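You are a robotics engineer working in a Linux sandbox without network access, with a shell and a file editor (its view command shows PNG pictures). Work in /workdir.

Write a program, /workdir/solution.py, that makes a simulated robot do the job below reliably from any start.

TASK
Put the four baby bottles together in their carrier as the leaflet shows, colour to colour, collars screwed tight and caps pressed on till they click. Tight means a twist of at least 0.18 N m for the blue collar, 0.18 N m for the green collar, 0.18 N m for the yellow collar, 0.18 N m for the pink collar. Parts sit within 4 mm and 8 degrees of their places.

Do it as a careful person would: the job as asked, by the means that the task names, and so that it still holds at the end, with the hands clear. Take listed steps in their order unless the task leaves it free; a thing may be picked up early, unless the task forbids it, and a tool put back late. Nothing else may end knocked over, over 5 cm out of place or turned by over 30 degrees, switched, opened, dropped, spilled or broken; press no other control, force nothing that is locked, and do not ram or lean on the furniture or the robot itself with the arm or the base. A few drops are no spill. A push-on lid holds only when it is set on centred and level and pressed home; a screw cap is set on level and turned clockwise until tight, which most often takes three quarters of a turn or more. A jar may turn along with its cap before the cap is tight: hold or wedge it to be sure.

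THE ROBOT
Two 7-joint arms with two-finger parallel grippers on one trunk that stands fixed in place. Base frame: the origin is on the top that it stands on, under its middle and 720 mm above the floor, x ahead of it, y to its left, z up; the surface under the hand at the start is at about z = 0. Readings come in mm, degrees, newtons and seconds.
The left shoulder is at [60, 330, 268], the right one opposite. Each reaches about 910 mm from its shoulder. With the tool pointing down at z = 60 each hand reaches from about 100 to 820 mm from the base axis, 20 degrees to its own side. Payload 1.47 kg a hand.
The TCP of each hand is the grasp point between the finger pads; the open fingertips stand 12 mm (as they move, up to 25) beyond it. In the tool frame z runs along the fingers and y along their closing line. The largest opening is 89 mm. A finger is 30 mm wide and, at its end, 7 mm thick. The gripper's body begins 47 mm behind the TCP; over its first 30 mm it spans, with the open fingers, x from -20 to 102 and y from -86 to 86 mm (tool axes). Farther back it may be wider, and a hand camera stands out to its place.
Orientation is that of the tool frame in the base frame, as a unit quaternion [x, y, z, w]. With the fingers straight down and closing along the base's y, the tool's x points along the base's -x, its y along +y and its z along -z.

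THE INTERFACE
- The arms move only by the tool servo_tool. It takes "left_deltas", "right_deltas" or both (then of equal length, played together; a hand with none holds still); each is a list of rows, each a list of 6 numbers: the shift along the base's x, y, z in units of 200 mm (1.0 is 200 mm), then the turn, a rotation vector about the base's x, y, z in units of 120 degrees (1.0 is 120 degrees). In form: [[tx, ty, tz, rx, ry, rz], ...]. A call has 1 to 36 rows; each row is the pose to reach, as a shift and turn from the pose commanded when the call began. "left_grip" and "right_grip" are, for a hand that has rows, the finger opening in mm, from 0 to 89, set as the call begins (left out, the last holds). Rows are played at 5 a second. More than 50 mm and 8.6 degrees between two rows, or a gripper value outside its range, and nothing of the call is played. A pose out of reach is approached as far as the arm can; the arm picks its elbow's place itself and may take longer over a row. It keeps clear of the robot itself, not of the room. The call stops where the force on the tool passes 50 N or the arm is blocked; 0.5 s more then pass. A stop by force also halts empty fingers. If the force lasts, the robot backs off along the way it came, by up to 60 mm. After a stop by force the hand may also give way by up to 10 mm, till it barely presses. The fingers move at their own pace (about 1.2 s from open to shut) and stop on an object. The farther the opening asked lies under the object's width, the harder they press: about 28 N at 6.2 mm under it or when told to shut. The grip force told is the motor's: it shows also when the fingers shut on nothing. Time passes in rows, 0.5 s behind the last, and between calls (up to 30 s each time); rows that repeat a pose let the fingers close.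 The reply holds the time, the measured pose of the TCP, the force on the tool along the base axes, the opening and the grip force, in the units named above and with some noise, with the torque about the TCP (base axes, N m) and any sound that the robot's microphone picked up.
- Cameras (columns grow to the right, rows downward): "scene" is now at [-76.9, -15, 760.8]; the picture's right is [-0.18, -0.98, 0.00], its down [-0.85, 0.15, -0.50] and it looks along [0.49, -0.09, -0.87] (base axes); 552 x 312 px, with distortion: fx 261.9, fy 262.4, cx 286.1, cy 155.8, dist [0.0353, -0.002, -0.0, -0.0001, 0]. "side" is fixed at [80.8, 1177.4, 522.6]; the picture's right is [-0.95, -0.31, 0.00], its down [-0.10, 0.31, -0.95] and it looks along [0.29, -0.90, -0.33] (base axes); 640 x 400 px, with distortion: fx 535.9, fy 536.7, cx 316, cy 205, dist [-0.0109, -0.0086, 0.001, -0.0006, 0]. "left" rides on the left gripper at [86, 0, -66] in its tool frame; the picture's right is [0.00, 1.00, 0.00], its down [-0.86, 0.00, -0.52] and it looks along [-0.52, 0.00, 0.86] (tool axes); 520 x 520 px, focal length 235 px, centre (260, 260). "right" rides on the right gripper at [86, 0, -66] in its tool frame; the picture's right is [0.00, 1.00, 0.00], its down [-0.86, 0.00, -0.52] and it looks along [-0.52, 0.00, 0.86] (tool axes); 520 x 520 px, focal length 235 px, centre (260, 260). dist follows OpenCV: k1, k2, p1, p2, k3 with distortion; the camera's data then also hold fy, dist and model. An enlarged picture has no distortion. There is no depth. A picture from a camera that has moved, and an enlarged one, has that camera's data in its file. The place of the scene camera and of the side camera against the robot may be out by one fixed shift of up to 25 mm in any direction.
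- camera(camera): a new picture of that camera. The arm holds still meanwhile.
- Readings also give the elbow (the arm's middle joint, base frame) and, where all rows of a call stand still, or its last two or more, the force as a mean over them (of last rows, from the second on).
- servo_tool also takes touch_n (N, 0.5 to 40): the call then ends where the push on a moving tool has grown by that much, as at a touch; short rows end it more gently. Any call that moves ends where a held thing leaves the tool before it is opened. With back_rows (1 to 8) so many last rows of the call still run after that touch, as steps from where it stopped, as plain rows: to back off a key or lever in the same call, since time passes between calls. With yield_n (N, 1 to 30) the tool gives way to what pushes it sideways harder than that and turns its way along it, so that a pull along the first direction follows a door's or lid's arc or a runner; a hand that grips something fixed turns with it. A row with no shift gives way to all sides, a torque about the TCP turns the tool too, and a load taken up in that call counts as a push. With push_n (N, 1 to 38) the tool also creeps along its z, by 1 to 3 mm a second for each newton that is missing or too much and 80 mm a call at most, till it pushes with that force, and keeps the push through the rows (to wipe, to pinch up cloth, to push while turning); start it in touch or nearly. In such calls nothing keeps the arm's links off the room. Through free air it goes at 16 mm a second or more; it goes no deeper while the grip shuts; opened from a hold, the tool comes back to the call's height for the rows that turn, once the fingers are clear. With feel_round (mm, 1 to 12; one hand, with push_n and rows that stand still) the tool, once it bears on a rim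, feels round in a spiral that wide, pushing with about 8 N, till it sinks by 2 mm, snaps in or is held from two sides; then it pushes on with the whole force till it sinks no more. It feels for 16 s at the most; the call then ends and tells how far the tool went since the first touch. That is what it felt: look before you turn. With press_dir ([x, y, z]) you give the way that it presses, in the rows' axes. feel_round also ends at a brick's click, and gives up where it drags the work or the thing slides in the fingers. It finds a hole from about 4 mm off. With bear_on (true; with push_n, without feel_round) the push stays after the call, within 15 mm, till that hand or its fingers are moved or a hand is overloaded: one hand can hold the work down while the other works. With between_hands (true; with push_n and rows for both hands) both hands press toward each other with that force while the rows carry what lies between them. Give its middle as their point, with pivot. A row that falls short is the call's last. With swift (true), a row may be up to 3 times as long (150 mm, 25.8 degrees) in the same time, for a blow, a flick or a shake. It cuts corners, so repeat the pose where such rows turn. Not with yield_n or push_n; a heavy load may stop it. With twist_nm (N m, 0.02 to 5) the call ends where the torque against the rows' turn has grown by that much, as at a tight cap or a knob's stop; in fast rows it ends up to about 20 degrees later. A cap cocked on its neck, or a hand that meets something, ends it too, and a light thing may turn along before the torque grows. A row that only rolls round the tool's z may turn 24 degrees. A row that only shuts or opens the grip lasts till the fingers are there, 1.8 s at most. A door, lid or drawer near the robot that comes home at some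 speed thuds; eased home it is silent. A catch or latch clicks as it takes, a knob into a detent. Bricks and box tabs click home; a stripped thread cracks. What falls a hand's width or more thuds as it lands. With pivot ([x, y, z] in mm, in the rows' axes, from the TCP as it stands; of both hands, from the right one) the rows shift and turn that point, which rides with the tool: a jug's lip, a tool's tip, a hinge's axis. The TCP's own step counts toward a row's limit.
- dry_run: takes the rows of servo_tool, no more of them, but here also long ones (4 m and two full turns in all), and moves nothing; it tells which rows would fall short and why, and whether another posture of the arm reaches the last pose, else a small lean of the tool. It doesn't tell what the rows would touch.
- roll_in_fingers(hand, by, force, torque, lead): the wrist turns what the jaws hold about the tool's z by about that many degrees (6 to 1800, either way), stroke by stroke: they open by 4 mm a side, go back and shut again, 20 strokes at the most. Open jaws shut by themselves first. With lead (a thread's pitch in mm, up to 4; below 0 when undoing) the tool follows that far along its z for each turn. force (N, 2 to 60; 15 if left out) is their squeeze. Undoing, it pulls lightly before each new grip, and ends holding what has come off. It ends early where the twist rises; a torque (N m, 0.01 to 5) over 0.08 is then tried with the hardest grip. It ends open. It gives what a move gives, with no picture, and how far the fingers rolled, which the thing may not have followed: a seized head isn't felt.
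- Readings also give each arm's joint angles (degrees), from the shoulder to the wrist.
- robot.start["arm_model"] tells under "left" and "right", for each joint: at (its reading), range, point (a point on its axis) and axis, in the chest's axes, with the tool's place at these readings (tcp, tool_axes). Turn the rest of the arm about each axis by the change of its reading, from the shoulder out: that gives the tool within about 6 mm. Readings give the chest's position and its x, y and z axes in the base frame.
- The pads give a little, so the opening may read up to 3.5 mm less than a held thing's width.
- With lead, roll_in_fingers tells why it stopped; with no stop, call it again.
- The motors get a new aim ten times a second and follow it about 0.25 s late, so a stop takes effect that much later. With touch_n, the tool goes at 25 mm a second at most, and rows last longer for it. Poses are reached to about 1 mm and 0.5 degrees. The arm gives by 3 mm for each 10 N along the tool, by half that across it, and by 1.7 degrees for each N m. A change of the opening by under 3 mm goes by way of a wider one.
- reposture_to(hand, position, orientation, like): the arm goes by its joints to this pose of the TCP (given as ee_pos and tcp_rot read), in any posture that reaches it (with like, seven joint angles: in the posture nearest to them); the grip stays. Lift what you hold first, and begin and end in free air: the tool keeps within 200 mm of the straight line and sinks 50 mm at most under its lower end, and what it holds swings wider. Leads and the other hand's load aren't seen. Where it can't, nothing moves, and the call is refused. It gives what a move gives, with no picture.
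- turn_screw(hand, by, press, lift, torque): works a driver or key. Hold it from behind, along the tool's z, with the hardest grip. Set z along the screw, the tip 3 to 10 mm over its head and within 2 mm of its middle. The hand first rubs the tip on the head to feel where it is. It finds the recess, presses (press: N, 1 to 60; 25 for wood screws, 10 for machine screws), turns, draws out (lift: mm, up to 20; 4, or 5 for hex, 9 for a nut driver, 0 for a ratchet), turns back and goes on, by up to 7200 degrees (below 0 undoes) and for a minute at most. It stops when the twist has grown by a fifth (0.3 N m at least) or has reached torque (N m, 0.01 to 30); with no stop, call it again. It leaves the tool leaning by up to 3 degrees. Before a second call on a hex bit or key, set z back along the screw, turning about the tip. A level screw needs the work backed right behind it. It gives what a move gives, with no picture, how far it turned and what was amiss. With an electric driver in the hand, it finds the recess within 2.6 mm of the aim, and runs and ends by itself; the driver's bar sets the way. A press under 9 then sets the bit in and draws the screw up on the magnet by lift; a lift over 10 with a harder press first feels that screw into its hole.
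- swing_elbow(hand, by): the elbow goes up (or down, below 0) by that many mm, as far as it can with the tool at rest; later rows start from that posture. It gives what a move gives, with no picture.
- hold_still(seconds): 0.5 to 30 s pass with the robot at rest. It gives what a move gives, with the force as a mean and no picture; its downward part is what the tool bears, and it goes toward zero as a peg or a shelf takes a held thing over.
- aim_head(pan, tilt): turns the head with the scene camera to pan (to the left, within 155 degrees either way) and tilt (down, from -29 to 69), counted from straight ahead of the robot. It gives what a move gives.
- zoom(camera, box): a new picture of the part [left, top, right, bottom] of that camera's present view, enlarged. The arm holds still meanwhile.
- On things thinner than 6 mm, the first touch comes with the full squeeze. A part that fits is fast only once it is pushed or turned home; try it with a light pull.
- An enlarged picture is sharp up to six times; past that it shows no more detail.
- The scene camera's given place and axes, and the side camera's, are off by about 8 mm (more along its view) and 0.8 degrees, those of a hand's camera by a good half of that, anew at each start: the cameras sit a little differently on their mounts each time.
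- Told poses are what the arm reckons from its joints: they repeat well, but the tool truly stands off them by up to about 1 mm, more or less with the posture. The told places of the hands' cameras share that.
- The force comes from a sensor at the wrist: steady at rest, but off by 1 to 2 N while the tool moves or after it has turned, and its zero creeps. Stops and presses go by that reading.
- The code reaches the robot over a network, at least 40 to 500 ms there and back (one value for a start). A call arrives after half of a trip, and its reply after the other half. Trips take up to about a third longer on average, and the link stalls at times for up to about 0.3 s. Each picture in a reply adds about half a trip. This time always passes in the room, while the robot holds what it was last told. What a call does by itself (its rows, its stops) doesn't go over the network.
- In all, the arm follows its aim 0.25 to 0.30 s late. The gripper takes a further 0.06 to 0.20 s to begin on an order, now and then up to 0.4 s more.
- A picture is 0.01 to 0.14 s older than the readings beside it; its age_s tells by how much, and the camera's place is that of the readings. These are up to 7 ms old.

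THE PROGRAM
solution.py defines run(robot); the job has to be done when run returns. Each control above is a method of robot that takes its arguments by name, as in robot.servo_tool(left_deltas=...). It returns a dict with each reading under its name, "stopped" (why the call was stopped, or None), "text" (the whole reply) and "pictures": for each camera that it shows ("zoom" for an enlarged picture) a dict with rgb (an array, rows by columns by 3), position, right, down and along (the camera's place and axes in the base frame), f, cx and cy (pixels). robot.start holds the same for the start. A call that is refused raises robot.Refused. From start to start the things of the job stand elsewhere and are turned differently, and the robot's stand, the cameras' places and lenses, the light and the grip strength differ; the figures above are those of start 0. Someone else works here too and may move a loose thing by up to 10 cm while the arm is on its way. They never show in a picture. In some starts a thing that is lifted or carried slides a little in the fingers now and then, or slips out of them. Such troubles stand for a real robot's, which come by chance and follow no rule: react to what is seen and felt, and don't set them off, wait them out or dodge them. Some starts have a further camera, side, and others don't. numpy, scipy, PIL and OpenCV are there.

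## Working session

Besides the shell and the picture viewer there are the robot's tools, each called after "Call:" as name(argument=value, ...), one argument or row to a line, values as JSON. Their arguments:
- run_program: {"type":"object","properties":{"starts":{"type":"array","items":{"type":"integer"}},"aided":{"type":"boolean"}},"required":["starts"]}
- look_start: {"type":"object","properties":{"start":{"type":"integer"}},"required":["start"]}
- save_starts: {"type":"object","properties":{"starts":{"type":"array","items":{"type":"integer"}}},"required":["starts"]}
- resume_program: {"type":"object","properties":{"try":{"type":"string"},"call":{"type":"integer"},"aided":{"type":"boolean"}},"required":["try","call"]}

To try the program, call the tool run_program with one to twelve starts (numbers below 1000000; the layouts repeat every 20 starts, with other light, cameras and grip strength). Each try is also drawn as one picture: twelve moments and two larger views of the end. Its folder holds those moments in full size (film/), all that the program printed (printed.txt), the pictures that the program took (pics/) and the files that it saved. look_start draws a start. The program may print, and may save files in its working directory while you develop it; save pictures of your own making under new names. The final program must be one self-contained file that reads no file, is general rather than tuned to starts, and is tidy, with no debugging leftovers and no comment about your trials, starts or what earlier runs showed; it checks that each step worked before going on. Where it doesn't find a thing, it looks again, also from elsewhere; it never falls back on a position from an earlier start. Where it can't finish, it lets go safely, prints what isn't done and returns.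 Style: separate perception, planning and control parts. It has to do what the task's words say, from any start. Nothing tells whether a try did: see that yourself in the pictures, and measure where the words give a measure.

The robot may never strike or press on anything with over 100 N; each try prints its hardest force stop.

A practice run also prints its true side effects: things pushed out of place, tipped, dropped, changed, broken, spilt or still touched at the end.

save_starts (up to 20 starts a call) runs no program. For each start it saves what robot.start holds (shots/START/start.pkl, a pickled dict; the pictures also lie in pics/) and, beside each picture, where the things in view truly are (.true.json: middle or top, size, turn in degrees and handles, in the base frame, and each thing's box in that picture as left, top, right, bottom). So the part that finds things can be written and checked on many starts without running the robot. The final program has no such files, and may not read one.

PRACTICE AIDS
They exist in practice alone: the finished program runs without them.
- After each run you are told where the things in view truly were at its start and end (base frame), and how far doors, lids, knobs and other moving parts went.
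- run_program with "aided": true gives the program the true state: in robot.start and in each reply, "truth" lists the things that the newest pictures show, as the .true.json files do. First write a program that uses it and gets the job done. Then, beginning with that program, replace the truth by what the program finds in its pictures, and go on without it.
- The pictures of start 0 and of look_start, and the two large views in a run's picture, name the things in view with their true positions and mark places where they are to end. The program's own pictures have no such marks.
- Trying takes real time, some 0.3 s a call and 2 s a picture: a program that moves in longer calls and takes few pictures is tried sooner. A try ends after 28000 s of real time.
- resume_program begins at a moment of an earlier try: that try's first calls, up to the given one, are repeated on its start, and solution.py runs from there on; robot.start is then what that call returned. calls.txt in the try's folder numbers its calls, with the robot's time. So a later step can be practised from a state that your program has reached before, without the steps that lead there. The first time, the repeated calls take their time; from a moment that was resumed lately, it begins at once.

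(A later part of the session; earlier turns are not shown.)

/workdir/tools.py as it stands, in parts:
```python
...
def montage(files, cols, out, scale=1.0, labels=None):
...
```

View /workdir/view/a.png

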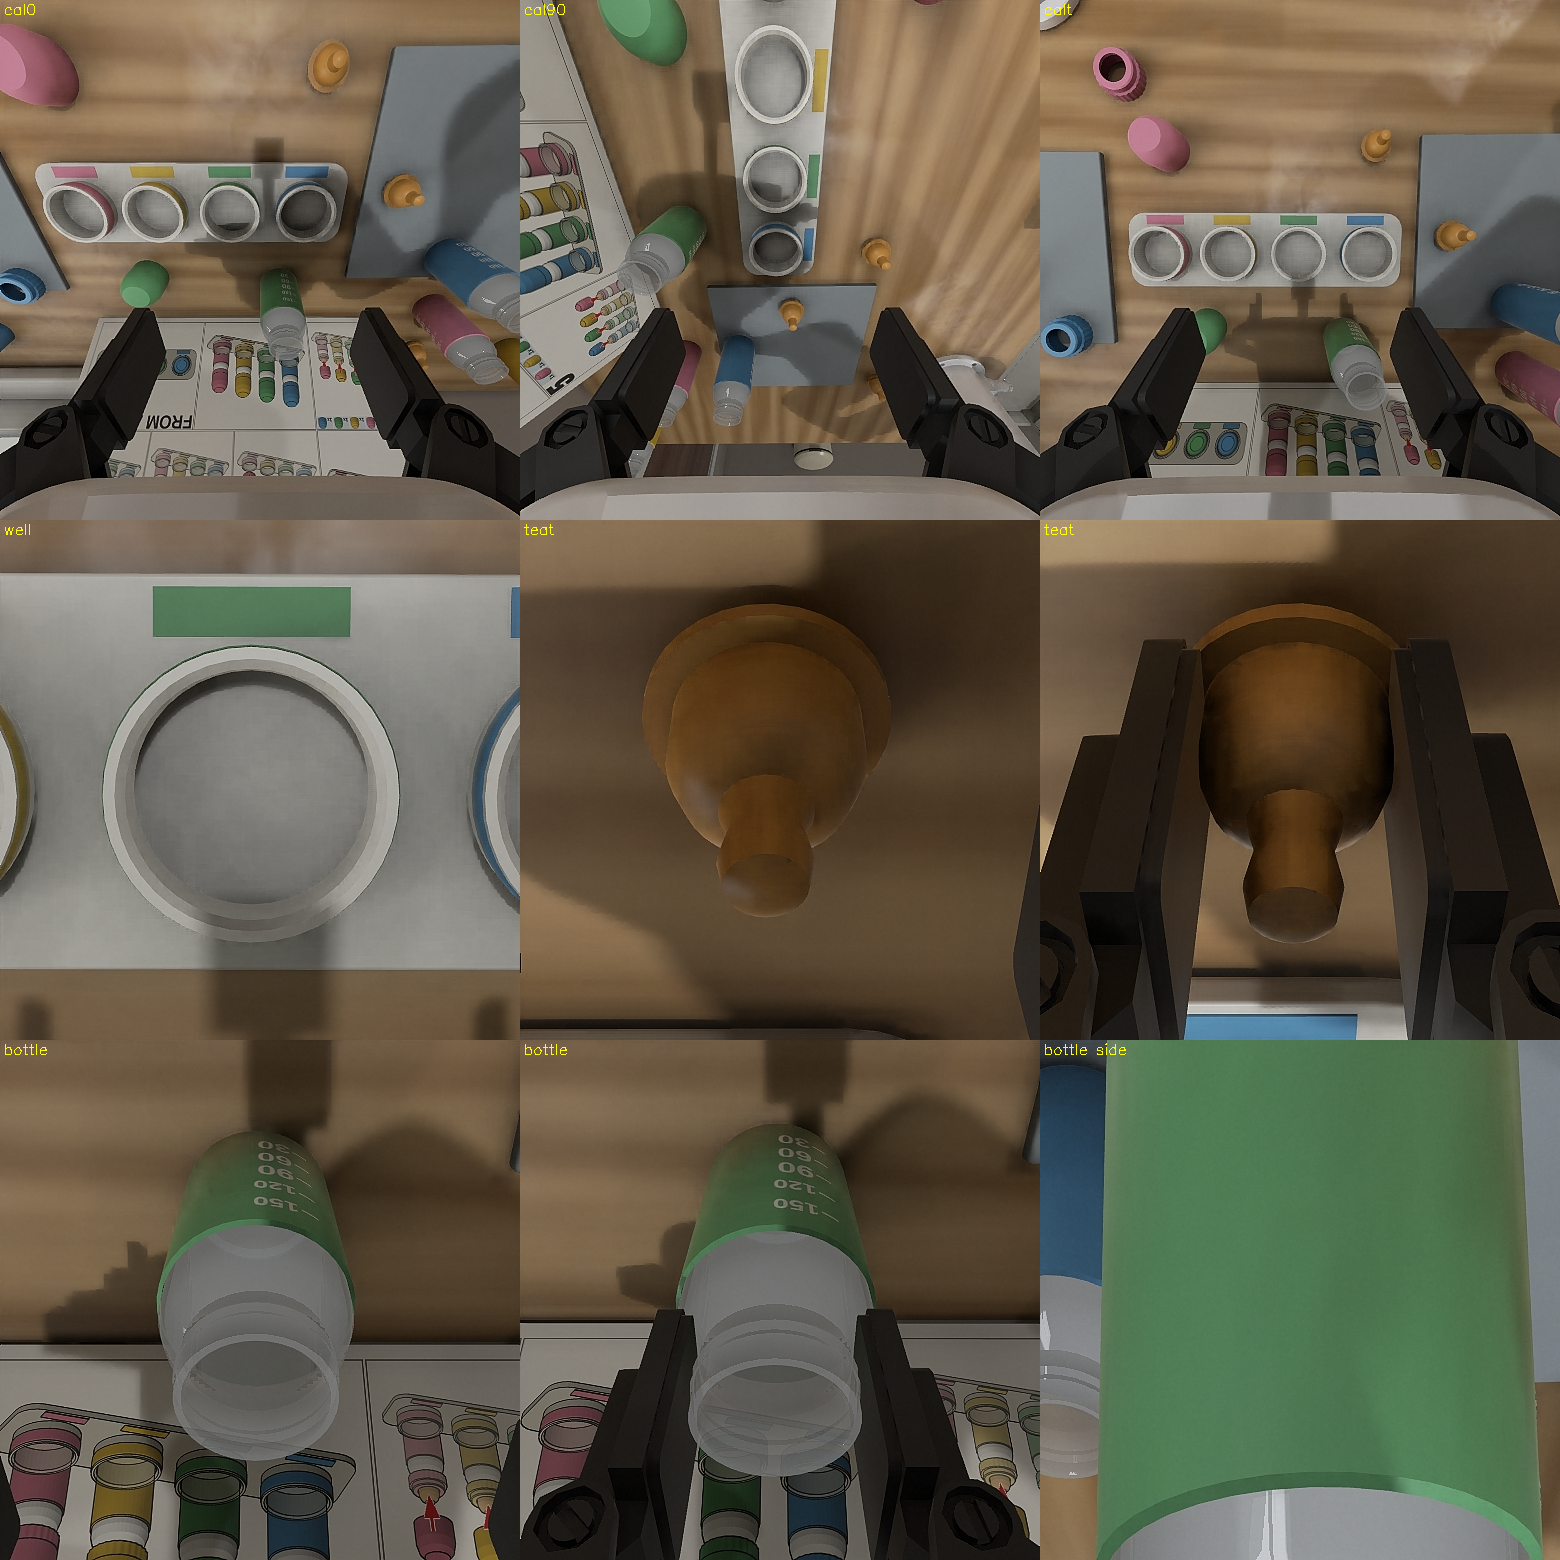

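View /workdir/view/b.png

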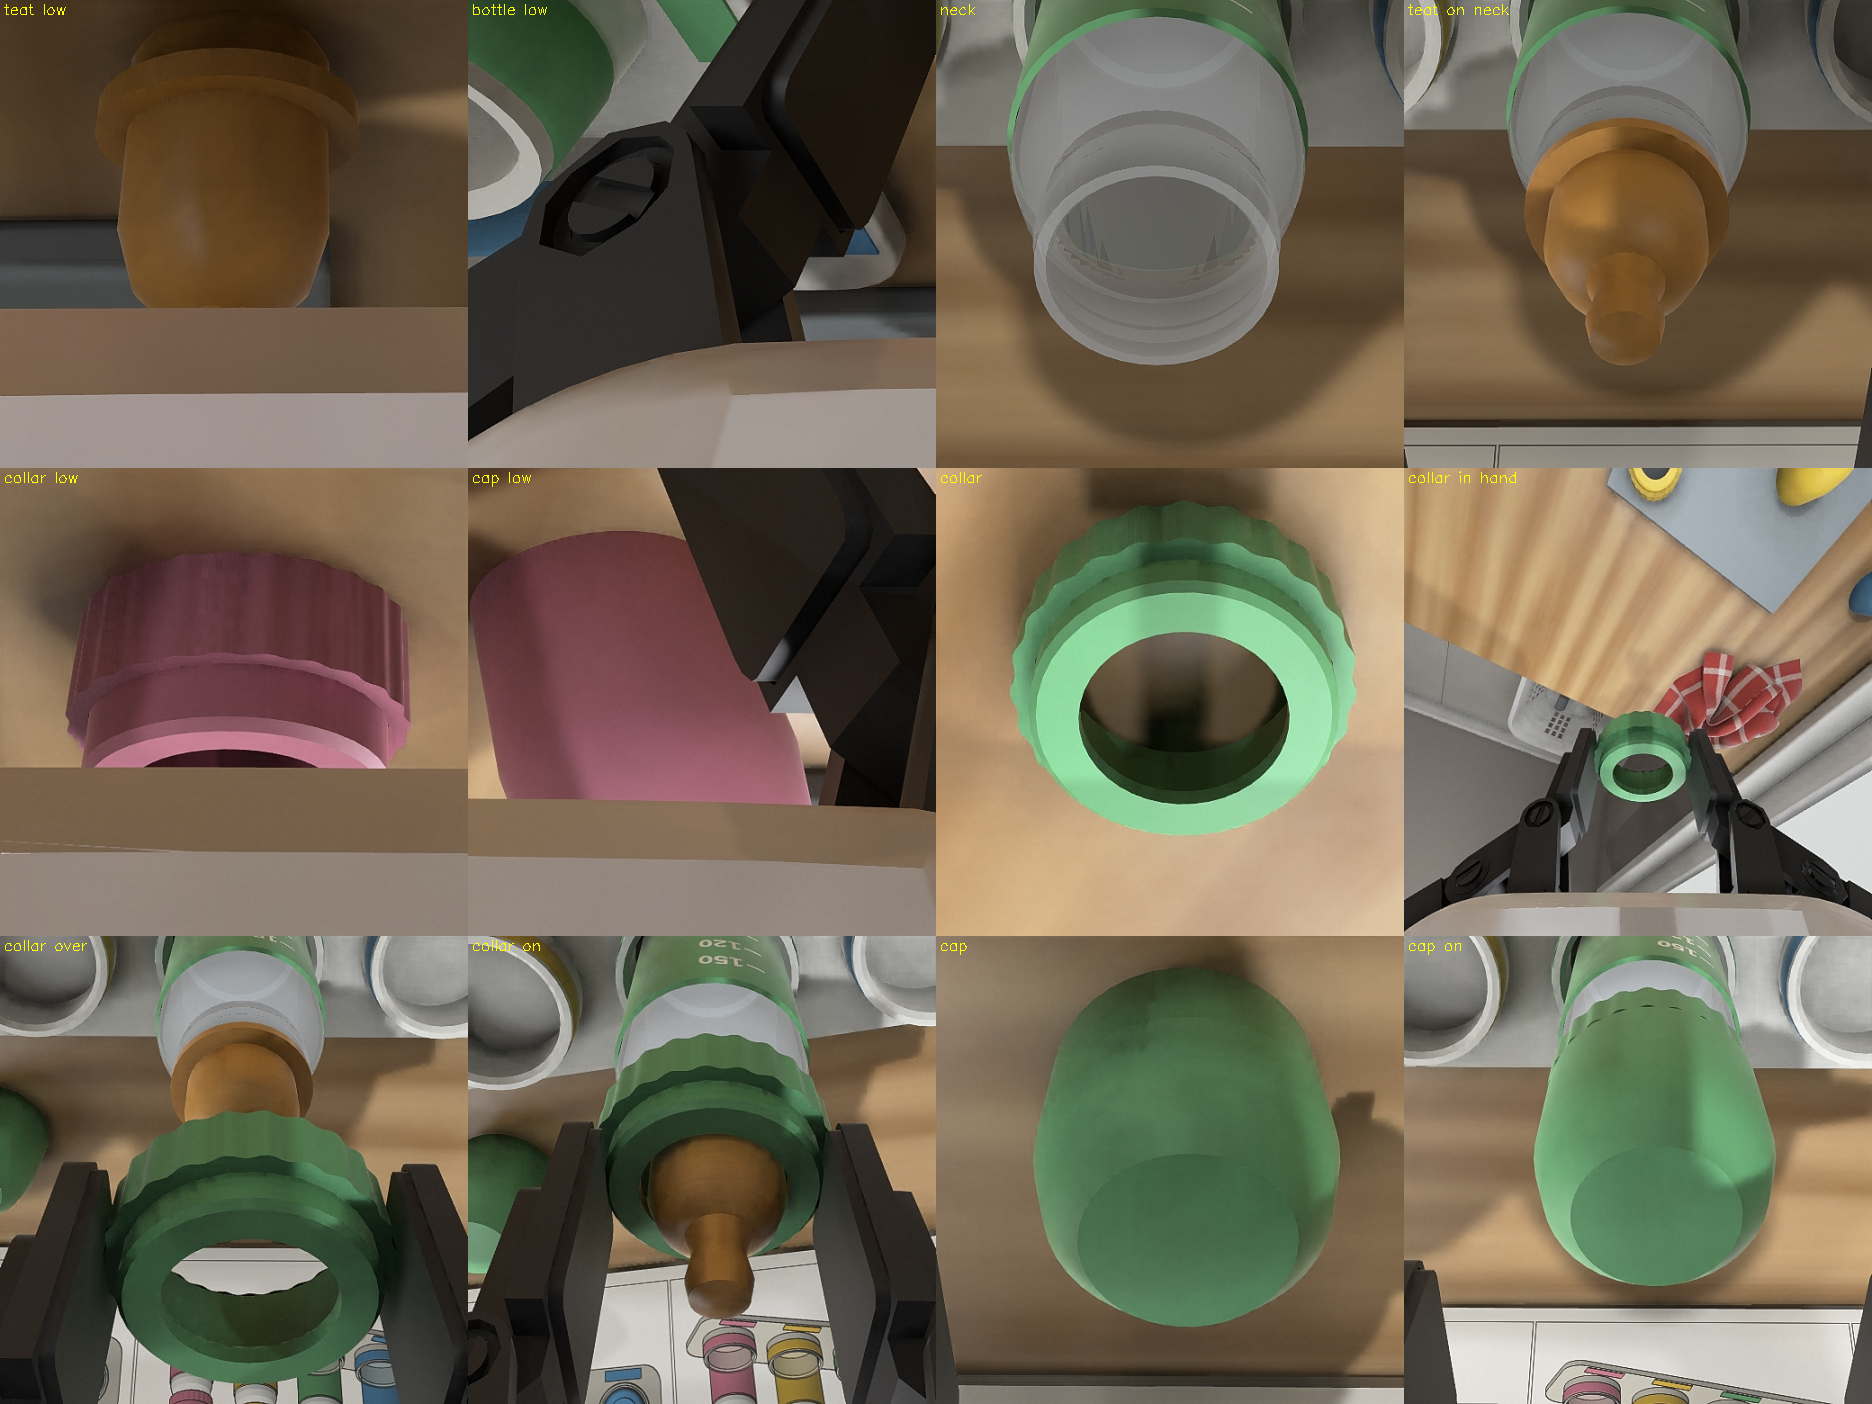

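```bash
cd /workdir; python -c "
import pickle, tools
P=[pickle.load(open(f'shots/{i}/start.pkl','rb'))['pictures'] for i in range(20)]
tools.montage([p['left']['rgb'] for p in P],5,'view/a.png',labels=list(range(20)),scale=0.75)
tools.montage([p['scene']['rgb'] for p in P],4,'view/b.png',labels=list(range(20)),scale=0.9)
"; sed -n 150,400p view/all.txt | cut -c1-110
```

```text
     ('rubber teat', (345.0, 103.0, 22.0)) [35.0, 35.0, 44.0] -61.0 0 [0.0, 44.0]
     ('yellow baby bottle', (417.0, 486.0, 55.0)) [51.0, 51.0, 110.0] 51.0 0 [0.0, 110.0]
     ('yellow bottle cap', (344.0, -285.0, 31.0)) [50.0, 50.0, 46.0] 30.0 0 [8.0, 54.0]
     ('yellow collar', (154.0, -528.0, 10.0)) [50.0, 50.0, 19.0] 112.0 0 [0.0, 19.0]
9 16 [448.6, 114.4, 265.8] [424.1, -184.5, 274.1] [0.1, -0.1, 268.2] [-1.0, 60.0] ['scene', 'right', 'left', '
     ('blue baby bottle', (567.0, 325.0, 25.0)) [51.0, 51.0, 110.0] -97.0 90 [-9.0, 60.0]
     ('blue bottle cap', (305.0, -486.0, 23.0)) [50.0, 50.0, 46.0] -150.0 0 [0.0, 46.0]
     ('blue collar', (160.0, -154.0, 10.0)) [50.0, 50.0, 19.0] -3.0 0 [0.0, 19.0]
     ('bottle carrier', (353.0, 16.0, 15.0)) [330.0, 90.0, 30.0] -88.0 0 [0.0, 30.0]
     ('green baby bottle', (536.0, 228.0, 56.0)) [51.0, 51.0, 110.0] 50.0 45 [-9.0, 120.0]
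     ('green bottle cap', (581.0, -332.0, 23.0)) [50.0, 50.0, 46.0] -29.0 0 [0.0, 46.0]
     ('green collar', (370.0, -373.0, 18.0)) [50.0, 50.0, 19.0] 90.0 0 [8.0, 27.0]
     ('pink baby bottle', (370.0, 433.0, 63.0)) [51.0, 51.0, 110.0] -90.0 0 [8.0, 118.0]
     ('pink collar', (582.0, -236.0, 10.0)) [50.0, 50.0, 19.0] -96.0 0 [0.0, 19.0]
     ('rubber teat', (153.0, 249.0, 22.0)) [35.0, 35.0, 44.0] 60.0 0 [0.0, 44.0]
     ('rubber teat', (233.0, 163.0, 22.0)) [35.0, 35.0, 44.0] -66.0 0 [0.0, 44.0]
     ('rubber teat', (370.0, 350.0, 30.0)) [35.0, 35.0, 44.0] 90.0 0 [8.0, 52.0]
     ('rubber teat', (474.0, 40.0, 22.0)) [35.0, 35.0, 44.0] -7.0 0 [0.0, 44.0]
     ('yellow baby bottle', (559.0, 543.0, 55.0)) [51.0, 51.0, 110.0] 148.0 0 [0.0, 110.0]
     ('yellow bottle cap', (395.0, -233.0, 31.0)) [50.0, 50.0, 46.0] -86.0 0 [8.0, 54.0]
     ('yellow collar', (287.0, -373.0, 18.0)) [50.0, 50.0, 19.0] 90.0 0 [8.0, 27.0]
10 16 [461.8, 34.6, 229.1] [346.5, -306.7, 359.0] [0.0, -0.1, 268.0] [-10.3, 59.9] ['scene', 'right', 'left', 
     ('blue baby bottle', (485.0, 66.0, 55.0)) [51.0, 51.0, 110.0] 39.0 0 [0.0, 110.0]
     ('blue bottle cap', (358.0, -391.0, 31.0)) [50.0, 50.0, 46.0] 153.0 0 [8.0, 54.0]
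     ('blue collar', (287.0, -307.0, 18.0)) [50.0, 50.0, 19.0] 90.0 0 [8.0, 27.0]
     ('bottle carrier', (365.0, -70.0, 15.0)) [330.0, 90.0, 30.0] -89.0 0 [0.0, 30.0]
     ('green baby bottle', (471.0, -180.0, 55.0)) [51.0, 51.0, 110.0] -154.0 0 [0.0, 110.0]
     ('green bottle cap', (464.0, -29.0, 23.0)) [50.0, 50.0, 46.0] 61.0 0 [0.0, 46.0]
     ('green collar', (418.0, -288.0, 18.0)) [50.0, 50.0, 19.0] -49.0 0 [8.0, 27.0]
     ('pink baby bottle', (370.0, 333.0, 63.0)) [51.0, 51.0, 110.0] -90.0 0 [8.0, 118.0]
     ('pink collar', (443.0, -584.0, 11.0)) [50.0, 50.0, 19.0] 85.0 2 [0.0, 22.0]
     ('rubber teat', (180.0, 203.0, 22.0)) [35.0, 35.0, 44.0] 164.0 0 [0.0, 44.0]
     ('rubber teat', (216.0, 67.0, 22.0)) [35.0, 35.0, 44.0] 125.0 0 [0.0, 44.0]
     ('rubber teat', (527.0, 182.0, 18.0)) [35.0, 35.0, 44.0] -92.0 85 [-4.0, 41.0]
     ('rubber teat', (641.0, 259.0, 22.0)) [35.0, 35.0, 44.0] -38.0 0 [0.0, 44.0]
     ('yellow baby bottle', (480.0, 346.0, 63.0)) [51.0, 51.0, 110.0] -89.0 0 [8.0, 118.0]
     ('yellow bottle cap', (439.0, -490.0, 31.0)) [50.0, 50.0, 46.0] 68.0 0 [8.0, 54.0]
     ('yellow collar', (256.0, -205.0, 10.0)) [50.0, 50.0, 19.0] -52.0 0 [0.0, 19.0]
11 16 [534.3, 19.6, 283.1] [429.1, -392.8, 318.1] [-0.0, -0.2, 268.0] [-4.3, 58.8] ['scene', 'right', 'left', 
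     ('blue baby bottle', (571.0, 314.0, 25.0)) [51.0, 51.0, 110.0] 98.0 90 [-11.0, 61.0]
     ('blue bottle cap', (597.0, -252.0, 23.0)) [50.0, 50.0, 46.0] -25.0 0 [0.0, 46.0]
     ('blue collar', (601.0, -470.0, 10.0)) [50.0, 50.0, 19.0] -32.0 0 [0.0, 19.0]
     ('bottle carrier', (370.0, -20.0, 15.0)) [330.0, 90.0, 30.0] -90.0 0 [0.0, 30.0]
     ('green baby bottle', (485.0, 8.0, 55.0)) [51.0, 51.0, 110.0] -59.0 0 [0.0, 110.0]
     ('green bottle cap', (402.0, -509.0, 23.0)) [50.0, 50.0, 46.0] 27.0 0 [0.0, 46.0]
     ('green collar', (442.0, -236.0, 18.0)) [50.0, 50.0, 19.0] 109.0 0 [8.0, 27.0]
     ('pink baby bottle', (541.0, 403.0, 55.0)) [51.0, 51.0, 110.0] -132.0 0 [0.0, 110.0]
     ('pink collar', (565.0, -368.0, 10.0)) [50.0, 50.0, 19.0] 161.0 0 [0.0, 19.0]
     ('rubber teat', (201.0, 140.0, 22.0)) [35.0, 35.0, 44.0] -54.0 0 [0.0, 44.0]
     ('rubber teat', (288.0, 207.0, 30.0)) [35.0, 35.0, 44.0] 91.0 0 [8.0, 52.0]
     ('rubber teat', (369.0, 292.0, 30.0)) [35.0, 35.0, 44.0] 91.0 0 [8.0, 52.0]
     ('rubber teat', (466.0, 214.0, 30.0)) [35.0, 35.0, 44.0] -30.0 0 [8.0, 52.0]
     ('yellow baby bottle', (450.0, 377.0, 63.0)) [51.0, 51.0, 110.0] -89.0 0 [8.0, 118.0]
     ('yellow bottle cap', (275.0, -204.0, 27.0)) [50.0, 50.0, 46.0] 25.0 12 [-2.0, 57.0]
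     ('yellow collar', (238.0, -554.0, 10.0)) [50.0, 50.0, 19.0] 100.0 0 [0.0, 19.0]
12 16 [368.9, 130.5, 343.8] [432.5, -162.6, 265.7] [0.1, 0.3, 267.8] [-0.4, 63.2] ['scene', 'right', 'left', '
     ('blue baby bottle', (438.0, 16.0, 55.0)) [51.0, 51.0, 110.0] -12.0 0 [0.0, 110.0]
     ('blue bottle cap', (519.0, -222.0, 23.0)) [50.0, 50.0, 46.0] 176.0 0 [0.0, 46.0]
     ('blue collar', (424.0, -61.0, 10.0)) [50.0, 50.0, 19.0] -104.0 0 [0.0, 19.0]
     ('bottle carrier', (297.0, -37.0, 15.0)) [330.0, 90.0, 30.0] -90.0 0 [0.0, 30.0]
     ('green baby bottle', (422.0, 304.0, 63.0)) [51.0, 51.0, 110.0] -14.0 0 [8.0, 118.0]
     ('green bottle cap', (412.0, -156.0, 23.0)) [50.0, 50.0, 46.0] -20.0 0 [0.0, 46.0]
     ('green collar', (532.0, -418.0, 10.0)) [50.0, 50.0, 19.0] 126.0 0 [0.0, 19.0]
     ('pink baby bottle', (72.0, 194.0, 55.0)) [51.0, 51.0, 110.0] -43.0 0 [0.0, 110.0]
     ('pink collar', (378.0, -539.0, 10.0)) [50.0, 50.0, 19.0] 77.0 0 [0.0, 19.0]
     ('rubber teat', (237.0, 383.0, 30.0)) [35.0, 35.0, 44.0] 90.0 0 [8.0, 52.0]
     ('rubber teat', (363.0, 490.0, 22.0)) [35.0, 35.0, 44.0] 179.0 0 [0.0, 44.0]
     ('rubber teat', (425.0, 476.0, 22.0)) [35.0, 35.0, 44.0] -94.0 0 [0.0, 44.0]
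     ('rubber teat', (436.0, 233.0, 30.0)) [35.0, 35.0, 44.0] 14.0 0 [8.0, 52.0]
     ('yellow baby bottle', (529.0, 419.0, 55.0)) [51.0, 51.0, 110.0] -20.0 0 [0.0, 110.0]
     ('yellow bottle cap', (482.0, -334.0, 23.0)) [50.0, 50.0, 46.0] 72.0 0 [0.0, 46.0]
     ('yellow collar', (346.0, -408.0, 18.0)) [50.0, 50.0, 19.0] -135.0 0 [8.0, 27.0]
13 16 [438.8, 299.6, 255.3] [482.3, -118.7, 284.9] [0.2, -0.1, 268.0] [2.5, 57.2] ['scene', 'right', 'left', '
     ('blue baby bottle', (486.0, 24.0, 55.0)) [51.0, 51.0, 110.0] 62.0 0 [0.0, 110.0]
     ('blue bottle cap', (385.0, -214.0, 31.0)) [50.0, 50.0, 46.0] -39.0 0 [8.0, 54.0]
     ('blue collar', (287.0, -207.0, 18.0)) [50.0, 50.0, 19.0] 90.0 0 [8.0, 27.0]
     ('bottle carrier', (359.0, 13.0, 15.0)) [330.0, 90.0, 30.0] -90.0 0 [0.0, 30.0]
     ('green baby bottle', (438.0, 398.0, 63.0)) [51.0, 51.0, 110.0] 9.0 0 [8.0, 118.0]
     ('green bottle cap', (476.0, -127.0, 23.0)) [50.0, 50.0, 46.0] -149.0 0 [0.0, 46.0]
     ('green collar', (535.0, -447.0, 13.0)) [50.0, 50.0, 19.0] -136.0 8 [0.0, 26.0]
     ('pink baby bottle', (365.0, 419.0, 63.0)) [51.0, 51.0, 110.0] -89.0 0 [8.0, 118.0]
     ('pink collar', (187.0, -120.0, 10.0)) [50.0, 50.0, 19.0] -113.0 0 [0.0, 19.0]
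     ('rubber teat', (185.0, 368.0, 22.0)) [35.0, 35.0, 44.0] 7.0 0 [0.0, 44.0]
     ('rubber teat', (282.0, 417.0, 30.0)) [35.0, 35.0, 44.0] 91.0 0 [8.0, 52.0]
     ('rubber teat', (366.0, 336.0, 30.0)) [35.0, 35.0, 44.0] 91.0 0 [8.0, 52.0]
     ('rubber teat', (482.0, 320.0, 30.0)) [35.0, 35.0, 44.0] -94.0 0 [8.0, 52.0]
     ('yellow baby bottle', (631.0, 323.0, 55.0)) [51.0, 51.0, 110.0] -98.0 0 [0.0, 110.0]
     ('yellow bottle cap', (369.0, -365.0, 31.0)) [50.0, 50.0, 46.0] -72.0 0 [8.0, 54.0]
     ('yellow collar', (581.0, -205.0, 10.0)) [50.0, 50.0, 19.0] -125.0 0 [0.0, 19.0]
14 16 [461.4, 39.5, 229.4] [368.7, -279.6, 358.4] [0.0, -0.0, 267.9] [-12.7, 59.7] ['scene', 'right', 'left', 
     ('blue baby bottle', (593.0, 163.0, 55.0)) [51.0, 51.0, 110.0] 97.0 0 [0.0, 110.0]
     ('blue bottle cap', (481.0, -243.0, 23.0)) [50.0, 50.0, 46.0] -16.0 0 [0.0, 46.0]
     ('blue collar', (274.0, -338.0, 10.0)) [50.0, 50.0, 19.0] 169.0 0 [0.0, 19.0]
     ('bottle carrier', (374.0, -185.0, 15.0)) [330.0, 90.0, 30.0] -91.0 0 [0.0, 30.0]
     ('green baby bottle', (541.0, 317.0, 55.0)) [51.0, 51.0, 110.0] 18.0 0 [0.0, 110.0]
     ('green bottle cap', (486.0, -166.0, 23.0)) [50.0, 50.0, 46.0] -77.0 0 [0.0, 46.0]
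     ('green collar', (416.0, -544.0, 18.0)) [50.0, 50.0, 19.0] 158.0 0 [8.0, 27.0]
     ('pink baby bottle', (370.0, 233.0, 63.0)) [51.0, 51.0, 110.0] -90.0 0 [8.0, 118.0]
     ('pink collar', (193.0, -291.0, 10.0)) [50.0, 50.0, 19.0] -117.0 0 [0.0, 19.0]
     ('rubber teat', (177.0, 62.0, 22.0)) [35.0, 35.0, 44.0] -104.0 0 [0.0, 44.0]
     ('rubber teat', (439.0, 68.0, 30.0)) [35.0, 35.0, 44.0] 99.0 0 [8.0, 52.0]
     ('rubber teat', (442.0, 235.0, 30.0)) [35.0, 35.0, 44.0] 65.0 0 [8.0, 52.0]
     ('rubber teat', (505.0, 72.0, 22.0)) [35.0, 35.0, 44.0] 70.0 0 [0.0, 44.0]
     ('yellow baby bottle', (485.0, -59.0, 55.0)) [51.0, 51.0, 110.0] -53.0 0 [0.0, 110.0]
     ('yellow bottle cap', (564.0, -563.0, 23.0)) [50.0, 50.0, 46.0] 87.0 0 [0.0, 46.0]
     ('yellow collar', (337.0, -696.0, 10.0)) [50.0, 50.0, 19.0] -165.0 0 [0.0, 19.0]
15 16 [422.6, 188.0, 250.4] [411.5, -213.1, 255.6] [-0.1, -0.1, 268.1] [-3.1, 57.9] ['scene', 'right', 'left',
     ('blue baby bottle', (589.0, 298.0, 55.0)) [51.0, 51.0, 110.0] 1.0 0 [0.0, 110.0]
     ('blue bottle cap', (575.0, -275.0, 23.0)) [50.0, 50.0, 46.0] -77.0 0 [0.0, 46.0]
     ('blue collar', (489.0, 11.0, 10.0)) [50.0, 50.0, 19.0] 83.0 0 [0.0, 19.0]
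     ('bottle carrier', (355.0, -20.0, 15.0)) [330.0, 90.0, 30.0] -97.0 0 [0.0, 30.0]
     ('green baby bottle', (493.0, 100.0, 26.0)) [51.0, 51.0, 110.0] 4.0 90 [-9.0, 60.0]
     ('green bottle cap', (373.0, -236.0, 31.0)) [50.0, 50.0, 46.0] -11.0 0 [8.0, 54.0]
     ('green collar', (381.0, -480.0, 14.0)) [50.0, 50.0, 19.0] -174.0 10 [0.0, 28.0]
     ('pink baby bottle', (370.0, 383.0, 63.0)) [51.0, 51.0, 110.0] -90.0 0 [8.0, 118.0]
     ('pink collar', (453.0, -264.0, 18.0)) [50.0, 50.0, 19.0] -154.0 0 [8.0, 27.0]
     ('rubber teat', (208.0, 129.0, 22.0)) [35.0, 35.0, 44.0] 48.0 0 [0.0, 44.0]
     ('rubber teat', (370.0, 300.0, 30.0)) [35.0, 35.0, 44.0] 90.0 0 [8.0, 52.0]
     ('rubber teat', (541.0, 389.0, 22.0)) [35.0, 35.0, 44.0] -97.0 0 [0.0, 44.0]
     ('rubber teat', (551.0, 458.0, 22.0)) [35.0, 35.0, 44.0] 28.0 0 [0.0, 44.0]
     ('yellow baby bottle', (468.0, 311.0, 63.0)) [51.0, 51.0, 110.0] -69.0 0 [8.0, 118.0]
     ('yellow bottle cap', (241.0, -209.0, 27.0)) [50.0, 50.0, 46.0] 1.0 10 [-2.0, 55.0]
     ('yellow collar', (287.0, -423.0, 18.0)) [50.0, 50.0, 19.0] 90.0 0 [8.0, 27.0]
16 16 [380.8, 92.4, 351.1] [381.6, -261.3, 311.1] [-0.1, -0.0, 267.9] [-0.9, 58.8] ['scene', 'right', 'left', 
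     ('blue baby bottle', (436.0, 315.0, 63.0)) [51.0, 51.0, 110.0] -169.0 0 [8.0, 118.0]
     ('blue bottle cap', (486.0, -67.0, 23.0)) [50.0, 50.0, 46.0] -107.0 0 [0.0, 46.0]
     ('blue collar', (287.0, -257.0, 18.0)) [50.0, 50.0, 19.0] 90.0 0 [8.0, 27.0]
     ('bottle carrier', (358.0, -24.0, 15.0)) [330.0, 90.0, 30.0] -84.0 0 [0.0, 30.0]
     ('green baby bottle', (483.0, 97.0, 55.0)) [51.0, 51.0, 110.0] -29.0 0 [0.0, 110.0]
     ('green bottle cap', (404.0, -263.0, 31.0)) [50.0, 50.0, 46.0] 66.0 0 [8.0, 54.0]
     ('green collar', (347.0, -380.0, 18.0)) [50.0, 50.0, 19.0] 179.0 0 [8.0, 27.0]
     ('pink baby bottle', (515.0, 486.0, 55.0)) [51.0, 51.0, 110.0] 85.0 0 [0.0, 110.0]
     ('pink collar', (169.0, -163.0, 10.0)) [50.0, 50.0, 19.0] 9.0 0 [0.0, 19.0]
     ('rubber teat', (179.0, 365.0, 22.0)) [35.0, 35.0, 44.0] 40.0 0 [0.0, 44.0]
     ('rubber teat', (234.0, 140.0, 22.0)) [35.0, 35.0, 44.0] 8.0 0 [0.0, 44.0]
     ('rubber teat', (271.0, 385.0, 30.0)) [35.0, 35.0, 44.0] 92.0 0 [8.0, 52.0]
     ('rubber teat', (637.0, 301.0, 22.0)) [35.0, 35.0, 44.0] -152.0 0 [0.0, 44.0]
     ('yellow baby bottle', (455.0, 197.0, 63.0)) [51.0, 51.0, 110.0] -5.0 0 [8.0, 118.0]
     ('yellow bottle cap', (283.0, -522.0, 23.0)) [50.0, 50.0, 46.0] -69.0 0 [0.0, 46.0]
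     ('yellow collar', (582.0, -293.0, 10.0)) [50.0, 50.0, 19.0] -97.0 0 [0.0, 19.0]
17 16 [423.5, 185.5, 305.7] [409.5, -215.7, 294.6] [0.1, -0.0, 268.1] [-1.1, 59.8] ['scene', 'right', 'left', 
     ('blue baby bottle', (558.0, 400.0, 55.0)) [51.0, 51.0, 110.0] 173.0 0 [0.0, 110.0]
     ('blue bottle cap', (362.0, -188.0, 31.0)) [50.0, 50.0, 46.0] 52.0 0 [8.0, 54.0]
     ('blue collar', (200.0, -71.0, 10.0)) [50.0, 50.0, 19.0] -83.0 0 [0.0, 19.0]
     ('bottle carrier', (320.0, 30.0, 15.0)) [330.0, 90.0, 30.0] -90.0 0 [0.0, 30.0]
     ('green baby bottle', (393.0, 319.0, 63.0)) [51.0, 51.0, 110.0] -112.0 0 [8.0, 118.0]
     ('green bottle cap', (460.0, -303.0, 27.0)) [50.0, 50.0, 46.0] 104.0 11 [-1.0, 55.0]
     ('green collar', (375.0, -474.0, 10.0)) [50.0, 50.0, 19.0] 142.0 0 [0.0, 19.0]
     ('pink baby bottle', (468.0, 151.0, 26.0)) [51.0, 51.0, 110.0] 25.0 90 [-5.0, 56.0]
     ('pink collar', (320.0, -290.0, 18.0)) [50.0, 50.0, 19.0] 90.0 0 [8.0, 27.0]
     ('rubber teat', (164.0, 382.0, 22.0)) [35.0, 35.0, 44.0] -9.0 0 [0.0, 44.0]
     ('rubber teat', (427.0, 149.0, 22.0)) [35.0, 35.0, 44.0] 128.0 0 [0.0, 44.0]
     ('rubber teat', (456.0, 87.0, 22.0)) [35.0, 35.0, 44.0] 96.0 0 [0.0, 44.0]
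     ('rubber teat', (462.0, 336.0, 22.0)) [35.0, 35.0, 44.0] 90.0 0 [0.0, 44.0]
     ('yellow baby bottle', (514.0, 498.0, 55.0)) [51.0, 51.0, 110.0] 150.0 0 [0.0, 110.0]
     ('yellow bottle cap', (428.0, -10.0, 23.0)) [50.0, 50.0, 46.0] 111.0 0 [0.0, 46.0]
     ('yellow collar', (237.0, -373.0, 18.0)) [50.0, 50.0, 19.0] 90.0 0 [8.0, 27.0]
18 16 [423.7, 185.4, 300.2] [348.2, -179.1, 352.8] [0.1, -0.0, 267.9] [-3.4, 59.2] ['scene', 'right', 'left', 
     ('blue baby bottle', (208.0, 171.0, 55.0)) [51.0, 51.0, 110.0] 38.0 0 [0.0, 110.0]
     ('blue bottle cap', (315.0, -483.0, 23.0)) [50.0, 50.0, 46.0] 154.0 0 [0.0, 46.0]
     ('blue collar', (465.0, -333.0, 18.0)) [50.0, 50.0, 19.0] -34.0 0 [8.0, 27.0]
     ('bottle carrier', (376.0, 33.0, 15.0)) [330.0, 90.0, 30.0] -90.0 0 [0.0, 30.0]
     ('green baby bottle', (465.0, 318.0, 63.0)) [51.0, 51.0, 110.0] -150.0 0 [8.0, 118.0]
     ('green bottle cap', (451.0, -238.0, 31.0)) [50.0, 50.0, 46.0] 65.0 0 [8.0, 54.0]
     ('green collar', (248.0, -119.0, 10.0)) [50.0, 50.0, 19.0] 98.0 0 [0.0, 19.0]
     ('pink baby bottle', (369.0, 442.0, 63.0)) [51.0, 51.0, 110.0] -86.0 0 [8.0, 118.0]
     ('pink collar', (368.0, -186.0, 18.0)) [50.0, 50.0, 19.0] -83.0 0 [8.0, 27.0]
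     ('rubber teat', (166.0, 421.0, 22.0)) [35.0, 35.0, 44.0] -19.0 0 [0.0, 44.0]
     ('rubber teat', (479.0, 47.0, 22.0)) [35.0, 35.0, 44.0] -27.0 0 [0.0, 44.0]
     ('rubber teat', (503.0, 155.0, 22.0)) [35.0, 35.0, 44.0] -162.0 0 [0.0, 44.0]
     ('rubber teat', (600.0, 345.0, 22.0)) [35.0, 35.0, 44.0] 43.0 0 [0.0, 44.0]
     ('yellow baby bottle', (635.0, 427.0, 55.0)) [51.0, 51.0, 110.0] 51.0 0 [0.0, 110.0]
     ('yellow bottle cap', (483.0, -100.0, 23.0)) [50.0, 50.0, 46.0] -117.0 0 [0.0, 46.0]
     ('yellow collar', (358.0, -268.0, 18.0)) [50.0, 50.0, 19.0] 28.0 0 [8.0, 27.0]
19 16 [527.1, 11.0, 277.9] [403.3, -497.8, 261.0] [-0.0, 0.2, 268.2] [-12.6, 59.8] ['scene', 'right', 'left', 
     ('blue baby bottle', (456.0, 207.0, 63.0)) [51.0, 51.0, 110.0] 145.0 0 [8.0, 118.0]
     ('blue bottle cap', (563.0, -329.0, 23.0)) [50.0, 50.0, 46.0] -5.0 0 [0.0, 46.0]
     ('blue collar', (486.0, -276.0, 15.0)) [50.0, 50.0, 19.0] -23.0 13 [-2.0, 31.0]
     ('bottle carrier', (370.0, -70.0, 15.0)) [330.0, 90.0, 30.0] -90.0 0 [0.0, 30.0]
     ('green baby bottle', (480.0, -61.0, 55.0)) [51.0, 51.0, 110.0] -98.0 0 [0.0, 110.0]
     ('green bottle cap', (262.0, -229.0, 23.0)) [50.0, 50.0, 46.0] 97.0 0 [0.0, 46.0]
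     ('green collar', (416.0, -468.0, 18.0)) [50.0, 50.0, 19.0] 4.0 0 [8.0, 27.0]
     ('pink baby bottle', (370.0, 333.0, 63.0)) [51.0, 51.0, 110.0] -90.0 0 [8.0, 118.0]
     ('pink bottle cap', (509.0, -464.0, 27.0)) [50.0, 50.0, 46.0] 67.0 11 [-1.0, 56.0]
     ('rubber teat', (173.0, 135.0, 22.0)) [35.0, 35.0, 44.0] 108.0 0 [0.0, 44.0]
     ('rubber teat', (462.0, 71.0, 22.0)) [35.0, 35.0, 44.0] -93.0 0 [0.0, 44.0]
     ('rubber teat', (558.0, 265.0, 22.0)) [35.0, 35.0, 44.0] 38.0 0 [0.0, 44.0]
     ('rubber teat', (574.0, 402.0, 22.0)) [35.0, 35.0, 44.0] -95.0 0 [0.0, 44.0]
     ('yellow baby bottle', (232.0, 65.0, 55.0)) [51.0, 51.0, 110.0] 104.0 0 [0.0, 110.0]
     ('yellow bottle cap', (374.0, -277.0, 31.0)) [50.0, 50.0, 46.0] 1.0 0 [8.0, 54.0]
     ('yellow collar', (399.0, -603.0, 10.0)) [50.0, 50.0, 19.0] 83.0 0 [0.0, 19.0]
```

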